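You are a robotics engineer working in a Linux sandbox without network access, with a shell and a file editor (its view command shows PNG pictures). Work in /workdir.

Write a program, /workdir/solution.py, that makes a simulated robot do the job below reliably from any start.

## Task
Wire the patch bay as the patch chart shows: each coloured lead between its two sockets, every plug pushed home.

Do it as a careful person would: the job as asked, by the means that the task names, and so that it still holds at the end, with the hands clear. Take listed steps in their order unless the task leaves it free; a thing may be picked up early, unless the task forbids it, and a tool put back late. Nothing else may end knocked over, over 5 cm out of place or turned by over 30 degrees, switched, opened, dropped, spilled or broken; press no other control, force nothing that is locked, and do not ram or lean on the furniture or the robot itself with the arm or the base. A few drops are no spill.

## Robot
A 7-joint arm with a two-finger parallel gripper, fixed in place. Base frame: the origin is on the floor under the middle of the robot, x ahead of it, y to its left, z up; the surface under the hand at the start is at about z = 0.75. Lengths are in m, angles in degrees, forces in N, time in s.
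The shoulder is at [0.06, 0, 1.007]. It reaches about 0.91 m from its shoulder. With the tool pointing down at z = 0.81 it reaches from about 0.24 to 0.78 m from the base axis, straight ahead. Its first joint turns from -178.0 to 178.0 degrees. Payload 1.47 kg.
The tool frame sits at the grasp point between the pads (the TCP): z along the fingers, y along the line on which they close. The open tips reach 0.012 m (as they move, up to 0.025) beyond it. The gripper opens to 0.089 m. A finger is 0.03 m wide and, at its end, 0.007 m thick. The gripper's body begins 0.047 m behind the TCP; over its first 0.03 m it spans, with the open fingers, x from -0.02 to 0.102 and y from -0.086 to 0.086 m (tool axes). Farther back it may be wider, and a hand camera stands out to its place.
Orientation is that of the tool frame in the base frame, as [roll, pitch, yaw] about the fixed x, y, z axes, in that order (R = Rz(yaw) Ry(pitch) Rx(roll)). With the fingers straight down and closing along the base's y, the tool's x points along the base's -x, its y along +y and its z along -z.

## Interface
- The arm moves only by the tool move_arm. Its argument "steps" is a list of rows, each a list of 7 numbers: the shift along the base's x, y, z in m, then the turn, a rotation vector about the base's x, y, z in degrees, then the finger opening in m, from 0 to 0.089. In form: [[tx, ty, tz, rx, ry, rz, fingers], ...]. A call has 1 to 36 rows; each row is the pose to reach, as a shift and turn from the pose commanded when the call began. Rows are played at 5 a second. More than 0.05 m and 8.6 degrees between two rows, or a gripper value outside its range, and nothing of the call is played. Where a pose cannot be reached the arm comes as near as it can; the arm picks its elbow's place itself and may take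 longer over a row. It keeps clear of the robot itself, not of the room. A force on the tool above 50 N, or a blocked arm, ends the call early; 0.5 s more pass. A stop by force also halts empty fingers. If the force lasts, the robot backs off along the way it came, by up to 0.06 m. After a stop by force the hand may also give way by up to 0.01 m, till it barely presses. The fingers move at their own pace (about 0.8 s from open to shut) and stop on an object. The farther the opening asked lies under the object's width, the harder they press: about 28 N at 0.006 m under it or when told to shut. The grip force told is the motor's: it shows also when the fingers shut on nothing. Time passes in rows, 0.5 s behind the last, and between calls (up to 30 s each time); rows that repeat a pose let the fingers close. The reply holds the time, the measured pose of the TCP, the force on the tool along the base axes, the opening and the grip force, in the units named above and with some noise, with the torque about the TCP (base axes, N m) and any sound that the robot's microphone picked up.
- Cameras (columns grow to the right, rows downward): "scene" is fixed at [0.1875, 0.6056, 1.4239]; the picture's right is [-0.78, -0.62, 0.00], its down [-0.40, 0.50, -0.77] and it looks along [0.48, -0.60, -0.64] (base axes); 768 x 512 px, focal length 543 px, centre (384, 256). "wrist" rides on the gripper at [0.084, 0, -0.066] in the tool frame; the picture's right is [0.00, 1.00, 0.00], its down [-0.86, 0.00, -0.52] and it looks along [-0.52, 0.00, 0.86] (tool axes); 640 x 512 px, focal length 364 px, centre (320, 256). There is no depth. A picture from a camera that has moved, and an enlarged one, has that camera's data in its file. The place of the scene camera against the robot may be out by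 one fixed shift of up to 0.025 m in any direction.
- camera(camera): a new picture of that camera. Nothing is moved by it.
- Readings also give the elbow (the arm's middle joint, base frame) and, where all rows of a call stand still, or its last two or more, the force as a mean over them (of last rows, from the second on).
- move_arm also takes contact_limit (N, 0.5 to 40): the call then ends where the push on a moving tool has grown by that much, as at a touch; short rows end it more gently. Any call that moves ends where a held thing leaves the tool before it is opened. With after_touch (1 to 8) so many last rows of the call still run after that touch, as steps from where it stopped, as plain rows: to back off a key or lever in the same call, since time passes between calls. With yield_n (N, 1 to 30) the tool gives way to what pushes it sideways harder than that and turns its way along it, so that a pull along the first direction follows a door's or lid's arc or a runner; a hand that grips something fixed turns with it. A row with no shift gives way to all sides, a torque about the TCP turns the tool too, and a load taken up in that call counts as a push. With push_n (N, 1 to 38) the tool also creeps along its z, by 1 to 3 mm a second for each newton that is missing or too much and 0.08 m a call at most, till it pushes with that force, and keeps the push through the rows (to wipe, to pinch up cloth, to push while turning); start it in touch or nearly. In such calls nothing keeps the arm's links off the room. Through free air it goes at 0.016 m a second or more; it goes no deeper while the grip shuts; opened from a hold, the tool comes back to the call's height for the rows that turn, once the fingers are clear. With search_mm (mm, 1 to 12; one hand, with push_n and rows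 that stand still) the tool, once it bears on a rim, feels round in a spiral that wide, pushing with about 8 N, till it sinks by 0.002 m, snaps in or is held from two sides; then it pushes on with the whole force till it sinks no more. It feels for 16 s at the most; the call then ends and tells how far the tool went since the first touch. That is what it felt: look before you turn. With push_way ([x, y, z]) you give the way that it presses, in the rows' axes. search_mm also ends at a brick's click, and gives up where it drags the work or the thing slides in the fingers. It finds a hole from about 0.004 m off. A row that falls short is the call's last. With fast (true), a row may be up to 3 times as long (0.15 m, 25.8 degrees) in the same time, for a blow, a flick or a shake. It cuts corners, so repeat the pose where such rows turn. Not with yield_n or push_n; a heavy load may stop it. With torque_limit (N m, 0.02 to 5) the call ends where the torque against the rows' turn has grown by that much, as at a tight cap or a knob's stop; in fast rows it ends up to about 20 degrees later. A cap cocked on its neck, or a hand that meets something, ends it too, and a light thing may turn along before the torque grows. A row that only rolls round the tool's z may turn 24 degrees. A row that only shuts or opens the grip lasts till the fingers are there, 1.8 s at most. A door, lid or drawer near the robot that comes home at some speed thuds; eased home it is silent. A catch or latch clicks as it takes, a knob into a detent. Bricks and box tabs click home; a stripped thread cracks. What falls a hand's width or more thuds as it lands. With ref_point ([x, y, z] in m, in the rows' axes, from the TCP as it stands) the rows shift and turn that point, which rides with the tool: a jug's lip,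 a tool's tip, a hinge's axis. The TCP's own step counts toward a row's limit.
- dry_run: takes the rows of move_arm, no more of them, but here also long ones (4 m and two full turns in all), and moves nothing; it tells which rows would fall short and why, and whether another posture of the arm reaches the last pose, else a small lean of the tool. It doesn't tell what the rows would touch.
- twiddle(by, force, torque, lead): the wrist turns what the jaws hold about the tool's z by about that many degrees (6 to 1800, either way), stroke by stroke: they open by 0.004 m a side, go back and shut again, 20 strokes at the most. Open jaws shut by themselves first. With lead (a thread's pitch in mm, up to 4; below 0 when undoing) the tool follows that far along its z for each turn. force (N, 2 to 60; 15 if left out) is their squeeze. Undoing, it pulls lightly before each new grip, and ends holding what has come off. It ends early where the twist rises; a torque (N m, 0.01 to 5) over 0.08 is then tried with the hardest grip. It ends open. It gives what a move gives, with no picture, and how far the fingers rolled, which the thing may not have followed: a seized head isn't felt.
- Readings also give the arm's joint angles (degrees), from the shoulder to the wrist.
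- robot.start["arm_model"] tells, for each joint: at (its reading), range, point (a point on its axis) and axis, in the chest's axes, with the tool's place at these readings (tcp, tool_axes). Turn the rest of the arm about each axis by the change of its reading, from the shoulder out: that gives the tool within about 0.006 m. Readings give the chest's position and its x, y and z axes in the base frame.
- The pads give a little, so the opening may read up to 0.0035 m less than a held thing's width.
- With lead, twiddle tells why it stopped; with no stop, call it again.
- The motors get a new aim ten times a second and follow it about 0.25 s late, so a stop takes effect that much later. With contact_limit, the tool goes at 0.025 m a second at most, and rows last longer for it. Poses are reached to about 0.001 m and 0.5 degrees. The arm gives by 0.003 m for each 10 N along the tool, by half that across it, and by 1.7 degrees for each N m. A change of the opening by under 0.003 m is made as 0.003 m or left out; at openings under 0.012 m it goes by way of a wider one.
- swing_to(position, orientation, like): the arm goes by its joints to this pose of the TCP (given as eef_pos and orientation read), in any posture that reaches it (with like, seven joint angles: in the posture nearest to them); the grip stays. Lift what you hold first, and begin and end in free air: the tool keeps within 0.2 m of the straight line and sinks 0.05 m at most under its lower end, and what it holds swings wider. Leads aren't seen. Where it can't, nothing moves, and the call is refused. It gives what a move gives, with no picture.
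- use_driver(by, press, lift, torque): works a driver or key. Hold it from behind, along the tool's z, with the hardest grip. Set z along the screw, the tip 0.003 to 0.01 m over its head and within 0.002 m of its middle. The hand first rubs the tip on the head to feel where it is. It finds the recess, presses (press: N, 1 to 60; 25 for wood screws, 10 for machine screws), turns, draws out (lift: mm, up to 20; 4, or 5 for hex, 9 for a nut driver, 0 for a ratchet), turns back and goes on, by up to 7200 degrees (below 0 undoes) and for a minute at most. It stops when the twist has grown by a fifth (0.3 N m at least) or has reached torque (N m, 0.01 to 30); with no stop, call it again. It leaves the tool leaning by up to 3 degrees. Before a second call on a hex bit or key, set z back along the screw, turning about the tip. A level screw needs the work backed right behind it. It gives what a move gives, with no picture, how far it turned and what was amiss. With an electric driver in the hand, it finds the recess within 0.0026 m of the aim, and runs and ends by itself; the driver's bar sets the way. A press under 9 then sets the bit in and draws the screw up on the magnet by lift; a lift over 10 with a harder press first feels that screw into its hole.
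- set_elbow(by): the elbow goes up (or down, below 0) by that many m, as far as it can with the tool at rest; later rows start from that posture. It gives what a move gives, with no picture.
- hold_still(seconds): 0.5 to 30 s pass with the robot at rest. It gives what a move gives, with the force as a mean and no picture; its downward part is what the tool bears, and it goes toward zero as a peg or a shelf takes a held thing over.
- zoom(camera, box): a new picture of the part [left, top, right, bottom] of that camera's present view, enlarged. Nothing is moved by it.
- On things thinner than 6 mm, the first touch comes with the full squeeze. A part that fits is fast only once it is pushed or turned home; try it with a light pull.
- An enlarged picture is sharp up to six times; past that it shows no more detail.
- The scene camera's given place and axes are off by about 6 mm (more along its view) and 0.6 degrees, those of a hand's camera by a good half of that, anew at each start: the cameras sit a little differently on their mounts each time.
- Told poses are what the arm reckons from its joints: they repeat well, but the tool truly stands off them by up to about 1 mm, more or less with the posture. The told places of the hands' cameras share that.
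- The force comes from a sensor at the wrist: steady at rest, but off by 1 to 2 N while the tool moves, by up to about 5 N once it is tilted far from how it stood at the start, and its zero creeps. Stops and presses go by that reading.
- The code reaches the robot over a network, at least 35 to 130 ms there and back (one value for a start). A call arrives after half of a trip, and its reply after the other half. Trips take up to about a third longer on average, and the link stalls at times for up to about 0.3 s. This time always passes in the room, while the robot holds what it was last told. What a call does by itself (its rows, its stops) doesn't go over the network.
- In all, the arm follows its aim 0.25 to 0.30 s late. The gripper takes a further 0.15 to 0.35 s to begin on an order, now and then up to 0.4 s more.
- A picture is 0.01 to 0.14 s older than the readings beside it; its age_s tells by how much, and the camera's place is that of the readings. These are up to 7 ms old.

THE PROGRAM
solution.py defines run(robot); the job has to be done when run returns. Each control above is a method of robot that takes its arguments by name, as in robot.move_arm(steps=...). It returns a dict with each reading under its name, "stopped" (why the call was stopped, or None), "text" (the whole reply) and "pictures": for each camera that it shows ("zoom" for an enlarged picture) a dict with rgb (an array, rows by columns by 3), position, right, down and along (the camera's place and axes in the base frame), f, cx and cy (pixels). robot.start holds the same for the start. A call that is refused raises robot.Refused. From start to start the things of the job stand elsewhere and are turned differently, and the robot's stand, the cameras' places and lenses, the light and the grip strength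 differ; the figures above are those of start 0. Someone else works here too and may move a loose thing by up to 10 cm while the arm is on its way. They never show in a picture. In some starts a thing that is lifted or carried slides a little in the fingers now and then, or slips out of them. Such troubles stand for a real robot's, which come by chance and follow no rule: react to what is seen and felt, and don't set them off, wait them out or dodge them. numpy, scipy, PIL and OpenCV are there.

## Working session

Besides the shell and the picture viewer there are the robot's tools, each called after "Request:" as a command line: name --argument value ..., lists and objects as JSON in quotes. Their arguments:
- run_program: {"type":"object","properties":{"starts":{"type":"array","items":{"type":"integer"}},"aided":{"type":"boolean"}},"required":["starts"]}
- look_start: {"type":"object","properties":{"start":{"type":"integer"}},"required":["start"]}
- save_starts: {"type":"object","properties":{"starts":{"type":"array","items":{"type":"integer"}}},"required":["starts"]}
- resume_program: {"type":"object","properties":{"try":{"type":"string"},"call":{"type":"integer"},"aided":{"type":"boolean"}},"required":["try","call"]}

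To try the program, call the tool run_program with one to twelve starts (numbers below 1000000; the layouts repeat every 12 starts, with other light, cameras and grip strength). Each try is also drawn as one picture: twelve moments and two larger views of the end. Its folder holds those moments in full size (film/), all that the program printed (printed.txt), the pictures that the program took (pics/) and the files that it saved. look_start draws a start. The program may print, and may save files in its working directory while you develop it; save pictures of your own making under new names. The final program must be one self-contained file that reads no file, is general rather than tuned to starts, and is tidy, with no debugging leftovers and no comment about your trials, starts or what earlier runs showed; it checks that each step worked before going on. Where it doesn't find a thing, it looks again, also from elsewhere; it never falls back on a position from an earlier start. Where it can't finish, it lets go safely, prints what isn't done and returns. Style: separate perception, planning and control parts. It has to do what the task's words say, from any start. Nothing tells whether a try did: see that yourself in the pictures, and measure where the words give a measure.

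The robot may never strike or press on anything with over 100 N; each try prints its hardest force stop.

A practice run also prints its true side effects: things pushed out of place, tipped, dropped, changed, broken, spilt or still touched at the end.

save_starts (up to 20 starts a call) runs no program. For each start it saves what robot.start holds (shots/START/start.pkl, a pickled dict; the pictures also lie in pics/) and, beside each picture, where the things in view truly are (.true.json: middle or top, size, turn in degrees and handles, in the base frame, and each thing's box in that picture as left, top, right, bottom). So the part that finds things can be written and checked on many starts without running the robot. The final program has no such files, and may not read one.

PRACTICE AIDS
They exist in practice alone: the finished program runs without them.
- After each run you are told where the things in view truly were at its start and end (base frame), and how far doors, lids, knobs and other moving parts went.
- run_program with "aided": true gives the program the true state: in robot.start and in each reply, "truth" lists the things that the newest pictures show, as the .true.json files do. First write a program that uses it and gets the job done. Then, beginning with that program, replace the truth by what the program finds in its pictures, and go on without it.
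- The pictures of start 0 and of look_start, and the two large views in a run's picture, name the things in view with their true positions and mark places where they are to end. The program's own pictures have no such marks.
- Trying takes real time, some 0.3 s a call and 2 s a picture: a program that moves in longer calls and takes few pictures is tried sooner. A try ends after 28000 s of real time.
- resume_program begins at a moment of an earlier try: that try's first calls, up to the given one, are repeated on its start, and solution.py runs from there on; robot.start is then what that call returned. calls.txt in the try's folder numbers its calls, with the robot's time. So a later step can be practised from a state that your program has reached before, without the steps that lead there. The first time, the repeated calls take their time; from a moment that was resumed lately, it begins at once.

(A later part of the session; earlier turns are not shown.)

Request:
run_program --starts '[24,25]' --aided true

```text
start 24: the program crashed; ended at 9 s after 5 calls; force stops 0; side effects: none; picture: runs/016_start24/film.png
truly, at the start (base frame, m): green patch lead middle [0.607, 0.322, 0.753]; green plug middle [0.488, 0.347, 0.757], turned -91.0 degrees; green plug middle [0.487, 0.301, 0.757], turned -91.0 degrees; white patch lead middle [0.589, 0.223, 0.753]; white plug middle [0.468, 0.245, 0.757], turned -89.0 degrees; white plug middle [0.469, 0.199, 0.757], turned -89.0 degrees; red patch lead middle [0.81, 0.153, 0.753]; red plug middle [0.695, 0.193, 0.757], turned -98.0 degrees; red plug middle [0.688, 0.148, 0.757], turned -98.0 degrees; blue patch lead middle [0.669, -0.28, 0.753]; blue plug middle [0.549, -0.256, 0.757],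 turned -90.0 degrees; blue plug middle [0.549, -0.302, 0.757], turned -90.0 degrees; yellow patch lead middle [0.711, -0.361, 0.754]; yellow plug middle [0.592, -0.334, 0.757], turned -92.0 degrees; yellow plug middle [0.591, -0.38, 0.757], turned -92.0 degrees; purple patch lead middle [0.589, -0.38, 0.753]
truly, at the end (base frame, m): white patch lead middle [0.589, 0.223, 0.753]; white plug middle [0.468, 0.245, 0.757], turned -89.0 degrees; white plug middle [0.469, 0.199, 0.757], turned -89.0 degrees; red patch lead middle [0.81, 0.153, 0.753]; red plug middle [0.695, 0.193, 0.757], turned -98.0 degrees; red plug middle [0.688, 0.148, 0.757], turned -98.0 degrees; blue patch lead middle [0.669, -0.28, 0.753]; blue plug middle [0.549, -0.256, 0.757], turned -90.0 degrees; blue plug middle [0.549, -0.302, 0.757], turned -90.0 degrees; yellow patch lead middle [0.711, -0.361, 0.754]; yellow plug middle [0.592, -0.334, 0.757], turned -92.0 degrees; yellow plug middle [0.591, -0.38, 0.757], turned -92.0 degrees; purple patch lead middle [0.589, -0.38, 0.753]; purple plug middle [0.467, -0.376, 0.757], turned -81.0 degrees; purple plug middle [0.474, -0.421, 0.757], turned -81.0 degrees; patch bay middle [0.624, -0.054, 0.777], turned -97.0 degrees
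Traceback (most recent call last):
  File "solution.py", line 1319, in run
    SPY = _Spy(robot); _run(SPY)
                       ~~~~^^^^^
  File "solution.py", line 1245, in run
    Job(robot).work()
    ~~~~~~~~~~~~~~~^^
  File "solution.py", line 1225, in work
    self.study_bay()
    ~~~~~~~~~~~~~~^^
  File "solution.py", line 1021, in study_bay
    pictures.append(arm.look())
                    ~~~~~~~~^^
  File "solution.py", line 961, in look
    self.pose = self.measured
                ^^^^^^^^^^^^^
  File "solution.py", line 910, in measured
    return Pose.read(self.reading, self.pose.yaw)
           ~~~~~~~~~^^^^^^^^^^^^^^^^^^^^^^^^^^^^^
  File "solution.py", line 140, in read
    roll, pitch, yaw = reading["orientation"]
                       ~~~~~~~^^^^^^^^^^^^^^^
KeyError: 'orientation'

start 25: the program crashed; ended at 9 s after 5 calls; force stops 0; side effects: none; picture: runs/016_start25/film.png
truly, at the start (base frame, m): green patch lead middle [0.55, 0.426, 0.753]; green plug middle [0.435, 0.385, 0.757], turned -60.0 degrees; green plug middle [0.458, 0.346, 0.757], turned -60.0 degrees; white patch lead middle [0.765, 0.256, 0.753]; white plug middle [0.653, 0.304, 0.757], turned -102.0 degrees; white plug middle [0.643, 0.259, 0.757], turned -102.0 degrees; red patch lead middle [0.518, 0.136, 0.753]; red plug middle [0.411, 0.134, 0.757], turned -97.0 degrees; red plug middle [0.405, 0.089, 0.757], turned -97.0 degrees; blue patch lead middle [0.697, -0.282, 0.753]; blue plug middle [0.58, -0.246, 0.757], turned -97.0 degrees; blue plug middle [0.575, -0.291, 0.757], turned -97.0 degrees; yellow patch lead middle [0.569, -0.403, 0.753]; yellow plug middle [0.471, -0.333, 0.757], turned -118.0 degrees; yellow plug middle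 [0.449, -0.374, 0.757], turned -118.0 degrees; purple patch lead middle [0.724, -0.445, 0.753]
truly, at the end (base frame, m): green patch lead middle [0.55, 0.426, 0.753]; white patch lead middle [0.765, 0.256, 0.753]; white plug middle [0.653, 0.304, 0.757], turned -102.0 degrees; white plug middle [0.643, 0.259, 0.757], turned -102.0 degrees; red patch lead middle [0.518, 0.136, 0.753]; red plug middle [0.411, 0.134, 0.757], turned -97.0 degrees; red plug middle [0.405, 0.089, 0.757], turned -97.0 degrees; blue patch lead middle [0.697, -0.282, 0.753]; blue plug middle [0.58, -0.246, 0.757], turned -97.0 degrees; blue plug middle [0.575, -0.291, 0.757], turned -97.0 degrees; yellow patch lead middle [0.569, -0.403, 0.753]; yellow plug middle [0.471, -0.333, 0.757], turned -118.0 degrees; yellow plug middle [0.449, -0.374, 0.757], turned -118.0 degrees; purple patch lead middle [0.724, -0.445, 0.753]; purple plug middle [0.603, -0.458, 0.757], turned -73.0 degrees; purple plug middle [0.616, -0.502, 0.757], turned -73.0 degrees
Traceback (most recent call last):
  File "solution.py", line 1319, in run
    SPY = _Spy(robot); _run(SPY)
                       ~~~~^^^^^
  File "solution.py", line 1245, in run
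    Job(robot).work()
    ~~~~~~~~~~~~~~~^^
  File "solution.py", line 1225, in work
    self.study_bay()
    ~~~~~~~~~~~~~~^^
  File "solution.py", line 1021, in study_bay
    pictures.append(arm.look())
                    ~~~~~~~~^^
  File "solution.py", line 961, in look
    self.pose = self.measured
                ^^^^^^^^^^^^^
  File "solution.py", line 910, in measured
    return Pose.read(self.reading, self.pose.yaw)
           ~~~~~~~~~^^^^^^^^^^^^^^^^^^^^^^^^^^^^^
  File "solution.py", line 140, in read
    roll, pitch, yaw = reading["orientation"]
                       ~~~~~~~^^^^^^^^^^^^^^^
KeyError: 'orientation'
```

```bash
cd /workdir && ls && wc -l src/* dev/* && cat src/a_geometry.py src/g_arm.py
```

```text
__pycache__
dev
pics
runs
shots
solution.py
src
start0
tmp
  173 src/a_geometry.py
  121 src/b_bay.py
   70 src/c_chart.py
  205 src/d_plugs.py
  118 src/e_room.py
  199 src/f_plans.py
   95 src/g_arm.py
  264 src/h_job.py
    2 dev/b.sh
   96 dev/base.py
   35 dev/c1.py
   17 dev/e1.py
   12 dev/e10.py
   26 dev/e2.py
   20 dev/e3.py
   16 dev/e4.py
   31 dev/e5.py
   21 dev/e6.py
   21 dev/e7.py
   14 dev/e8.py
   12 dev/e9.py
   33 dev/lib.py
   25 dev/log.py
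   14 dev/m.py
   19 dev/t1.py
   46 dev/t2.py
   11 dev/t3.py
   12 dev/t4.py
   26 dev/t5.py
   13 dev/t6.py
   19 dev/t7.py
   15 dev/t8.py
   24 dev/t9.py
   49 dev/trace.py
 1874 total
"""Wires a patch bay as its chart shows."""
import itertools
from contextlib import suppress
from dataclasses import dataclass, field
from functools import cache, cached_property

import cv2
import numpy as np
from scipy import ndimage
from scipy.optimize import least_squares
from scipy.spatial import cKDTree
from scipy.spatial.transform import Rotation

# ---------------------------------------------------------------------------
# Geometry
# ---------------------------------------------------------------------------

UP = np.array([0.0, 0.0, 1.0])
TABLE_Z = 0.75


def unit(v):
    v = np.asarray(v, float)
    return v / (np.linalg.norm(v, axis=-1, keepdims=True) + 1e-12)


def norm(v):
    return np.linalg.norm(v, axis=-1)


def turn(axis, degrees):
    return Rotation.from_rotvec(np.asarray(axis, float) * degrees, degrees=True).as_matrix()


def heading(degrees):
    return np.array([np.cos(np.radians(degrees)), np.sin(np.radians(degrees)), 0.0])


def azimuth(v):
    return float(np.degrees(np.arctan2(v[1], v[0])))


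def wrap(degrees):
    return (degrees + 180.0) % 360.0 - 180.0


def angle_between(a, b):
    return float(np.degrees(np.arccos(np.clip(unit(a) @ unit(b), -1, 1))))


@dataclass
class Frame:
    origin: np.ndarray
    axes: np.ndarray

    @property
    def yaw(self):
        return azimuth(self.axes[:, 0])

    def to_base(self, local):
        return self.origin + np.asarray(local) @ self.axes.T

    def to_local(self, points):
        return (points - self.origin) @ self.axes


class Picture:
    """A picture with its pinhole camera; `mount` corrects the camera's told place and axes."""

    def __init__(self, data, mount=None):
        self.rgb = np.ascontiguousarray(data["rgb"], np.uint8)
        self.f = data["f"]
        self.centre = np.array([data["cx"], data["cy"]]) - 0.5
        self.told_origin = np.array(data["position"], float)
        axes = np.column_stack([data["right"], data["down"], data["along"]])
        self.told_axes = Rotation.from_matrix(axes).as_matrix()
        self.remount(np.zeros(6) if mount is None else mount)

    def remount(self, mount):
        self.origin = self.told_origin + self.told_axes @ mount[:3]
        self.axes = self.told_axes @ Rotation.from_rotvec(mount[3:]).as_matrix()

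    def depth(self, points):
        return (points - self.origin) @ self.axes[:, 2]

    def project(self, points):
        local = (points - self.origin) @ self.axes
        return self.centre + self.f * local[..., :2] / np.maximum(local[..., 2:], 1e-4)

    def rays(self, pixels):
        flat = (np.asarray(pixels, float) - self.centre) / self.f
        return flat @ self.axes[:, :2].T + self.axes[:, 2]

    def on_level(self, pixels, z):
        rays = self.rays(pixels)
        return self.origin + rays * ((z - self.origin[2]) / np.minimum(rays[..., 2:], -1e-3))

    def contains(self, pixels, margin=0):
        size = np.array(self.rgb.shape[1::-1]) - 1
        return np.all((pixels >= margin) & (pixels <= size - margin), axis=-1)

    def sample(self, points, image=None):
        """Values of the picture (or of a map laid over it) where the points appear."""
        return sample(self.rgb if image is None else image, self.project(points))


def sample(image, pixels):
    """Bilinear look-up of an image at an array of pixel positions."""
    flat = np.clip(pixels, -1e4, 1e4).astype(np.float32).reshape(-1, 2)
    count = len(flat)
    grid = np.pad(flat, ((0, -count % 256), (0, 0))).reshape(-1, 256, 2)
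    values = cv2.remap(image, grid, None, cv2.INTER_LINEAR, borderMode=cv2.BORDER_REPLICATE)
    return values.reshape((-1,) + image.shape[2:])[:count].reshape(pixels.shape[:-1] + image.shape[2:])


@dataclass
class Pose:
    """A pose of the tool. Yaw is the azimuth of its camera side, counted on through full turns;
    at zero pitch the fingers point down, and with more pitch they point towards the camera side."""
    position: np.ndarray
    yaw: float
    pitch: float = 0.0
    roll: float = 0.0

    @property
    def angles(self):
        return np.array([self.yaw, self.pitch, self.roll], float)

    @cached_property
    def axes(self):
        return Rotation.from_euler("ZYX", [self.yaw, -self.pitch, self.roll + 180], degrees=True).as_matrix()

    @staticmethod
    def placing(local, point, *angles):
        """The pose with these angles that brings a point of the tool frame to a point of the room."""
        return Pose(point - Pose(point, *angles).axes @ local, *angles)

    @staticmethod
    def read(reading, near_yaw):
        roll, pitch, yaw = reading["orientation"]
        return Pose(np.array(reading["eef_pos"]), near_yaw + wrap(yaw - near_yaw), -pitch, wrap(roll - 180))

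    def to_base(self, local):
        return self.position + np.asarray(local) @ self.axes.T

    def to_local(self, points):
        return (points - self.position) @ self.axes

    def shifted(self, shift):
        return Pose(self.position + shift, *self.angles)

    def backed(self, distance):
        return self.shifted(-distance * self.axes[:, 2])

    def raised_to(self, z):
        return self.shifted(max(z - self.position[2], 0) * UP)

    def towards(self, other, share):
        angles = self.angles + share * (other.angles - self.angles)
        return Pose(self.position + share * (other.position - self.position), *angles)


def densify(poses, step, degrees=8.0):
    """The way through the poses, without the first, in steps of limited length and turn."""
    way = []
    for start, end in zip(poses, poses[1:]):
        change = np.abs(end.angles - start.angles)
        spin = np.hypot(change[0] + change[2], change[1])
        count = int(max(norm(end.position - start.position) / step, spin / degrees)) + 1
        way += [start.towards(end, (k + 1) / count) for k in range(count)]
    return way


# ---------------------------------------------------------------------------
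# Control: the arm
# ---------------------------------------------------------------------------

MOST_ROWS = 36


class Setback(Exception):
    """A step did not work out; the job recovers and tries again."""


class Arm:
    """Turns poses into rows, and keeps track of the pose last commanded."""

    def __init__(self, robot):
        self.robot, self.reading = robot, robot.start
        self.pose = Pose.read(self.reading, azimuth(self.reading["eef_pos"]) - self.reading["joint angles"][6])
        self.opening = WIDE_OPEN
        self.mount = np.zeros(6)
        self.trail = []

    @property
    def measured(self):
        return Pose.read(self.reading, self.pose.yaw)

    @property
    def force(self):
        return np.array(self.reading.get("mean force") or self.reading["contact_force"])

    @property
    def holding(self):
        return self.opening == 0 and self.reading["grip_width"] > 0.0025

    @property
    def holds_barrel(self):
        return self.opening == 0 and 0.0115 < self.reading["grip_width"] < 0.0162

    def rows(self, way):
        turns = [Rotation.from_matrix(pose.axes @ self.pose.axes.T).as_rotvec(degrees=True) for pose in way]
        return [np.r_[pose.position - self.pose.position, spin, self.opening].tolist() for pose, spin in zip(way, turns)]

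    def play(self, way, **options):
        """One call; gives what cut it short, if anything did."""
        self.reading = self.robot.move_arm(steps=self.rows(way), **options)
        trouble = self.reading["stopped"] or ("out of reach" if "out of reach" in self.reading["text"] else None)
        reached = len(way) - 1
        if trouble:
            here = self.measured
            reached = int(np.argmin([norm(pose.position - here.position) + 0.1 * np.abs(pose.axes - here.axes).max() for pose in way]))
        self.pose = way[reached]
        if trouble or "push_n" in options or "yield_n" in options:
            self.pose = self.measured
        self.trail += way[:reached] + [self.pose]
        return trouble

    def move(self, *poses, step=0.04, rest=0, **options):
        way = densify([self.pose, *poses], step)
        way += way[-1:] * rest
        for first in range(0, len(way), MOST_ROWS):
            trouble = self.play(way[first:first + MOST_ROWS], **options)
            if trouble:
                raise Setback(trouble)

    def grip(self, opening):
        if opening != self.opening:
            self.opening = opening
            self.play([self.pose] * 3)
            self.trail = [self.pose]

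    def push_down(self, force, rows, **options):
        return self.play([self.pose] * rows, push_n=float(max(force, 1)), push_way=[0, 0, -1], **options)

    def look(self, box=None):
        self.reading = self.robot.zoom(camera="wrist", box=box) if box else self.robot.camera(camera="wrist")
        self.pose = self.measured
        return Picture(self.reading["pictures"]["zoom" if box else "wrist"], self.mount)

    @property
    def contorted(self):
        joints = self.reading["joint angles"]
        return abs(joints[2]) > 45 or abs(joints[4]) > 100

    def straighten(self):
        """Bring the elbow up and the wrist round again. The hand swings out meanwhile, so this needs free air."""
        for _ in range(2):
            try:
                self.reading = self.robot.swing_to(position=self.reading["eef_pos"], orientation=self.reading["orientation"],
                                                   like=HOME_JOINTS)
                break
            except self.robot.Refused:
                with suppress(self.robot.Refused):
                    self.reading = self.robot.set_elbow(by=0.2)
        self.pose = self.measured
```

```bash
cd /workdir && cat src/e_room.py src/f_plans.py
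```

```text
# ---------------------------------------------------------------------------
# Planning: room for the hand
# ---------------------------------------------------------------------------

SHOULDER = np.array([0.06, 0.0, 1.007])
CAMERA, CAMERA_TILT = np.array([0.084, 0.0, -0.066]), 31.2
WIDE_OPEN, ROUND_PLUG, JUST_OPEN = 0.089, 0.026, 0.021
BAY_HALF = np.array([0.075, 0.159])
CORD_LENGTH = 0.33
HOME = Pose(np.array([0.44, 0.0, 1.08]), 0.0, 20.0)
HOME_JOINTS = [0, -20, 0, 115, 0, 60, 0]


@cache
def hand_points(opening):
    """Points all over the hand. Each part runs between two rectangles (x from, x to, y from, y to, z), in mm."""
    h = 500 * opening
    parts = [(5, (-16, 16, h, h + 7, 25), (-16, 16, h, h + 7, -17)),
             (6, (-9, 9, h + 13, h + 13, 14), (-9, 9, h + 13, h + 13, -17)),
             (9, (-15, 15, h, h + 18, -18), (-14, 14, h, min(h + 53, 86), -46)),
             (16, (-22, 22, 0, 52, -47), (-38, 38, 0, 50, -155)),
             (25, (-40, 40, 0, 53, -170), (-40, 40, 0, 40, -190)),
             (40, (-55, 55, 0, 55, -220), (-65, 65, 0, 65, -290)),
             (12, (-56, -32, 0, 20, -83), (-56, -32, 0, 20, -122)),
             (9, (95, 102, 0, 13, -68), (77, 108, 0, 13, -82)),
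             (9, (77, 108, 0, 13, -82), (90, 115, 0, 13, -100)),
             (9, (80, 88, 0, 6, -90), (32, 40, 0, 6, -130))]
    points = []
    for spacing, first, last in parts:
        def spaced(low, high):
            return np.linspace(low, high, int(np.ceil(np.max(np.abs(np.subtract(high, low))) / spacing)) + 1)

        for x0, x1, y0, y1, z in spaced(first, last):
            points += itertools.product(spaced(x0, x1), spaced(y0, y1), [z])
    return np.vstack([points, np.multiply(points, [1, -1, 1])]) / 1000


def box_distance(local, low, high):
    beyond = np.maximum(np.subtract(low, local), np.subtract(local, high))
    return norm(np.maximum(beyond, 0)) + np.minimum(beyond.max(-1), 0)


def overreach(pose):
    """By how much the pose lies outside the arm's comfortable range."""
    offset = pose.to_local(SHOULDER) + [0, 0, 0.247]
    wrist = np.hypot(np.hypot(*offset[:2]) - 0.076, offset[2])
    return max(wrist - 0.635, 0.19 - wrist, 0.0)


@dataclass
class Room:
    """What is known about the table: the bay, the chart, each lead's loose plugs and the sockets in use."""
    bay: Bay
    chart: Frame = None
    loose: dict = field(default_factory=dict)
    filled: dict = field(default_factory=dict)

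    def distances(self, points):
        """From each point to the bay or the chart."""
        result = box_distance(self.bay.to_local(points), [*-BAY_HALF, -0.2], [*BAY_HALF, 0])
        if self.chart is not None:
            result = np.minimum(result, box_distance(self.chart.to_local(points), [-0.008, -0.225, 0], [0.2, 0.225, 0.315]))
        return result

    def cords(self):
        """Points about where the cords of inserted plugs rise and arch."""
        points, share = [], np.linspace(0, 1, 25)[:, None]
        for patch in dict.fromkeys(self.filled.values()):
            ends = self.bay.sockets[[socket for socket in patch.sockets if socket in self.filled]] + 0.046 * UP
            rise = 0.4 * (CORD_LENGTH - 0.9 * norm(ends[-1] - ends[0])) if len(ends) == 2 else 0.04
            points += list(ends[0] + (ends[-1] - ends[0]) * np.sin(share * np.pi / 2) ** 2 + rise * np.sin(share * np.pi) * UP)
        return points

    def judge(self, apart_from=None):
        """A judge of poses in the room as it is now, leaving out the plug at the given point."""
        plugs = [plug for plugs in self.loose.values() for plug in plugs]
        plugs += [Plug(self.bay.sockets[socket], -UP) for socket in self.filled]
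        plugs = [plug for plug in plugs if apart_from is None or norm(plug.middle - apart_from) > 0.013]
        return Judge(self, [point for plug in plugs for point in plug.at(np.arange(-0.042, 0.027, 0.006))], self.cords())


class Judge:
    """Rates poses of the hand: 0 is free, about 1 grazes something, more collides."""

    def __init__(self, room, plug_points, cord_points):
        self.room = room
        self.plugs, self.cords = (cKDTree(np.reshape(points, (-1, 3))) for points in (plug_points, cord_points))

    def cost(self, pose, opening=ROUND_PLUG, margin=0.01, held=None):
        local = hand_points(opening)
        points = pose.to_base(local if held is None else np.vstack([local, held.at(np.linspace(-0.03, 0.034, 9))]))
        plug_gap = self.plugs.query(points, distance_upper_bound=0.05)[0].min() - BARREL_RADIUS
        cord_gap = self.cords.query(points, distance_upper_bound=0.05)[0].min()
        gaps = np.array([self.room.distances(points).min(), plug_gap])
        sunk = max(TABLE_Z - 0.001 - points[:, 2].min(), 0)
        return (np.maximum(1 - gaps / margin, 0) ** 2).sum() + 0.4 * ramp(cord_gap, 0.03, 0) + 300 * (sunk + overreach(pose))

    def way_cost(self, poses, **options):
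        return max(self.cost(pose, **options) for pose in densify(poses, 0.025, 12))

    def route(self, start, goal, **options):
        """Waypoints through free air from one pose to another."""
        def inward(pose):
            return pose.shifted([min(0.42 - pose.position[0], 0), 0, 0])

        ways = [[goal], [start.raised_to(goal.position[2]), goal.raised_to(start.position[2]), goal]]
        for z in (0.88, 0.96, 1.03, 1.1):
            first, last = start.raised_to(z), goal.raised_to(z)
            ways += [[first, last, goal], [inward(first), inward(last), goal], [first, inward(first), inward(last), last, goal]]
        unavoidable = max(self.cost(pose, margin=0.025, **options) for pose in (start, goal))
        costs = []
        for way in ways:
            costs.append(self.way_cost([start, *way], margin=0.025, **options))
            if costs[-1] <= unavoidable + 0.1:
                return way
        return ways[int(np.argmin(costs))]


# ---------------------------------------------------------------------------
# Planning: views, grasps and ways
# ---------------------------------------------------------------------------

PAD_HALF_WIDTH, PAD_END = 0.015, 0.025
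LANE = -0.19
SWEEP = [np.array([x, y, LYING_Z]) for x, y in [(0.45, 0), (0.45, -0.36), (0.68, -0.36), (0.68, 0), (0.68, 0.36), (0.45, 0.36)]]


def cheapest(options, limit=np.inf):
    """The choice of the (cost, choice) pair that costs least; None if all cost more than the limit."""
    cost, choice = min(options, key=lambda option: option[0], default=(np.inf, None))
    return choice if cost <= limit else None


def within_wrist_range(yaw, position):
    """The same yaw, counted so that the last joint can reach it."""
    return azimuth(position) + 10 + wrap(yaw - azimuth(position) - 10)


def viewing(point, distance, yaw, pitch, above_centre=0.0):
    """The pose in which the hand camera has the point that many degrees above the middle of its picture."""
    angle = np.radians(CAMERA_TILT - above_centre)
    return Pose.placing(CAMERA + distance * np.array([-np.sin(angle), 0, np.cos(angle)]), point, yaw, pitch)


def plan_overview(room, point, now):
    """A pose near the present one from which the point shows from well above."""
    judge, options = room.judge(), []
    for yaw, pitch in itertools.product(range(-135, 136, 45), (-5, 10, 25, 40)):
        pose = viewing(point, 0.38, yaw, pitch, 12)
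        ray = pose.to_base(CAMERA) - point
        hidden = room.distances(point + np.linspace(0.05, 0.5, 8)[:, None] * ray).min() < 0.01
        turning = abs(yaw - now.yaw) + abs(yaw - azimuth(point)) * 1.1
        options.append((judge.cost(pose, WIDE_OPEN, 0.04) + hidden + angle_between(ray, UP) / 60 + turning / 400, pose))
    return cheapest(options)


def grasp_pose(plug, yaw, pitch, along):
    """The pose in which the ends of the pads take the plug `along` its axis, as deep as the table allows."""
    axes = Pose(plug.front, yaw, pitch).axes
    way = plug.way @ axes
    under = np.cross(way, [0, 1, 0]) * np.sign(way[0])
    corners = np.array([[-PAD_HALF_WIDTH, 0, PAD_END], [PAD_HALF_WIDTH, 0, PAD_END]])
    corner = corners[(corners @ under).argmax()]
    for depth in np.arange(0.009, 0.004, -0.0005):
        line = corner - depth * under + np.linspace(-0.04, 0.04, 161)[:, None] * way
        covered = line[(np.abs(line[:, 0]) <= PAD_HALF_WIDTH) & (line[:, 2] <= PAD_END)]
        pose = Pose.placing(covered.mean(0), plug.at(along), yaw, pitch)
        if pose.to_base(corners)[:, 2].min() > TABLE_Z + 0.0005:
            break
    return pose


def grasp_cost(judge, pose):
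    return max(judge.cost(pose.backed(distance), margin=0.006) for distance in (0, 0.03, 0.08))


def plan_inserting_grasp(room, plug, most_slant):
    """A grasp from behind with the camera over the tip, so that the plug can be turned tip down and aimed."""
    judge, options = room.judge(plug.middle), []
    yaw = within_wrist_range(azimuth(plug.way), plug.front)
    for slant in range(35, most_slant + 1, 5):
        pose = grasp_pose(plug, yaw, 90 - slant - plug.droop, -0.022)
        options.append((grasp_cost(judge, pose) + (slant - 35) / 60, pose))
    return cheapest(options, 1.0)


def plan_dragging_grasp(room, plug, best_pitch=10):
    """A grasp from above, for pulling a lead over the table."""
    judge, options = room.judge(plug.middle), []
    for side, pitch, along in itertools.product((180, 0), range(-30, 51, 10), (-0.017, -0.006, -0.028)):
        yaw = within_wrist_range(azimuth(plug.way) + side, plug.front)
        pose = grasp_pose(plug, yaw, pitch, along)
        awkward = abs(yaw - azimuth(plug.front)) / 400 + abs(pitch - best_pitch) / 200 + 15 * abs(along + 0.017)
        options.append((grasp_cost(judge, pose) + awkward, pose))
    return cheapest(options, 4.0)


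def work_order(patches):
    """From the far end of the numbered row towards socket 1, so that the hand can always lean over empty sockets."""
    return sorted(patches, key=lambda patch: -(patch.sockets[0] % 8))


def lane_place(bay, across, facing, out=LANE):
    """A plug lying in front of the bay."""
    middle, way = bay.to_base([out, across, 0]), heading(bay.yaw + facing)
    return Plug(np.array([max(middle[0], 0.33), middle[1], LYING_Z]) + way * BARREL_LENGTH / 2, way)


def trails_well(bay, socket, plug):
    """Whether this plug will come to rest in front of the bay when its partner goes into the socket."""
    x, y, _ = bay.to_local(plug.middle) - SOCKETS[socket]
    return x < -0.15 and 0.14 < y < -1.6 * x


def plan_laying_out(room, patch, plugs):
    """The next drag towards a lead stretched out in front of the bay: a list of (plug, places) choices."""
    socket = patch.sockets[0]
    across = SOCKETS[socket, 1]
    first, second = sorted(plugs, key=lambda plug: room.bay.to_local(plug.middle)[1])
    shifts = sorted(itertools.product((0, 0.02, -0.03), (0, 0.03, -0.03, 0.06, -0.06)), key=lambda shift: np.hypot(*shift))
    near = [lane_place(room.bay, across - 0.12 + dy, -90, LANE + dx) for dx, dy in shifts]
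    far = [lane_place(room.bay, across + 0.25 + dy, 105, LANE - 0.02 + dx) for dx, dy in shifts]
    if trails_well(room.bay, socket, second):
        return [(first, near)]
    if room.bay.to_local(first.middle)[1] > across + 0.05:
        return [(first, near), (second, near)]
    return [(second, far), (first, far)]


def tethered_places(bay, socket):
    """Places in front of the bay for the loose plug of a lead whose other plug is in the socket."""
    places = []
    for facing, distance in itertools.product((145, 135, 155, 125, 165), (0.26, 0.23)):
        out, across, _ = SOCKETS[socket] + distance * heading(facing)
        places.append(lane_place(bay, across, facing - 20, out))
    return places


def laid_down(grasp, held, place):
    """The pose that lays a held plug flat at a place."""
    slope = np.degrees(np.arctan(held.way[2] / held.way[0]))
    yaw = within_wrist_range(azimuth(place.way) + (180 if held.way[0] < 0 else 0), place.front)
    return Pose.placing(held.middle, place.middle + 0.001 * UP, yaw, slope)


def plan_drag(room, grasp, held, places):
    """The way that pulls a held plug out in front of the bay and along it to the best of the places."""
    plug = held.outside(grasp)
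    judge = room.judge(plug.middle)
    ends = [laid_down(grasp, held, place) for place in places]
    end = cheapest([(judge.cost(pose, margin=0.03, held=held) + 0.02 * k, pose) for k, pose in enumerate(ends)])
    out, across, _ = room.bay.to_local(plug.middle)
    corner = lane_place(room.bay, across, 0, min(out, LANE + 0.03)).middle
    options = []
    for height in (0.025, 0.05, 0.08, 0.12):
        lifted = grasp.shifted(max(LYING_Z + height - plug.middle[2], 0.015) * UP)
        turned = grasp.towards(end, min(norm(corner - plug.middle) / 0.3, 0.5))
        way = [lifted, Pose.placing(held.middle, corner + height * UP, *turned.angles), end.shifted(height * UP)]
        options.append((judge.way_cost(way, held=held) + 4 * height, way + [end]))
    return cheapest(options)


def cord_entry(bay, plug):
    """Where the plug's cord runs under the bay if it goes straight on; None if it passes clear."""
    line = plug.at(-np.arange(0.04, 0.17, 0.002))
    inside = box_distance(bay.to_local(line)[:, :2], -BAY_HALF, BAY_HALF)
    return line[np.argmax(inside < 0)] if inside.min() < -0.01 and plug.front[2] < TABLE_Z + 0.02 else None


def plan_drawing_out(grasp, held, entry):
    """The swing that stands a trapped cord up at the bay's edge, and the direction in which to pull it then."""
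    middle = grasp.to_base(held.middle)
    axis = unit(np.cross(middle - entry, UP))
    swing = [Pose.placing(held.middle, entry + 0.98 * turn(axis, angle) @ (middle - entry), grasp.yaw,
                          grasp.pitch + angle * np.sign(held.way[0])) for angle in (15, 30, 45, 60, 72)]
    return swing, unit(0.2 * unit(middle - entry) + UP)


def aimed(held, point, yaw):
    """The pose that has the held plug upright with its tip at the point."""
    return Pose.placing(held.tip, point, yaw, -np.degrees(np.arctan2(held.way[0], held.way[2])))


def plan_lean(room, socket, held, apart_from):
    """The yaw towards which the hand can lean while it inserts the held plug."""
    judge, best = room.judge(apart_from), 90 if socket < 8 else 165
    options = []
    for lean in range(best - 40, best + 31, 5):
        pose = aimed(held, room.bay.sockets[socket] - 0.02 * UP, room.bay.yaw + lean)
        options.append((judge.cost(pose, JUST_OPEN) + judge.cost(pose.backed(0.05), JUST_OPEN) + abs(lean - best) / 100, pose.yaw))
    return cheapest(options)


def plan_carry(room, socket, grasp, held, yaw):
    """The way from a grasp to just above the socket that keeps plug and cord clear of the plugs already in."""
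    bay = room.bay
    out, across, _ = bay.to_local(grasp.to_base(held.tip))
    x, y, _ = SOCKETS[socket]
    if socket < 8:
        entry = max([y] + [SOCKETS[other, 1] for other in room.filled if other >= 8]) + 0.06
        spots = [(min(out, -0.15), across, 0.03), (-0.14, entry, 0.03), (-0.01, entry, 0.03), (x, y + 0.02, 0.025)]
    else:
        spots = [(-0.11, across - 0.3 * (across - y), 0.02), (-0.085, y, 0.02)]
    return [grasp.shifted(0.03 * UP - 0.01 * heading(grasp.yaw))] + [aimed(held, bay.to_base(spot), yaw) for spot in spots + [(x, y, 0.018)]]


def plan_pressing_grasp(room, socket, height, now):
    """A grasp on a standing plug whose axis runs through the tool's centre, so that pushing does not tilt it."""
    front = room.bay.sockets[socket]
    judge, options = room.judge(Plug(front, -UP).middle), []
    for turned, pitch in itertools.product((0, -15, 15, -30, 30), (-35, -25, -15)):
        home = Pose(front + 0.035 * UP, now.yaw + turned, pitch)
        cost = judge.cost(home, JUST_OPEN, 0.005) + abs(turned) / 100 + abs(pitch + 35) / 60
        options.append((cost, home.shifted(height * UP)))
    return cheapest(options)
```

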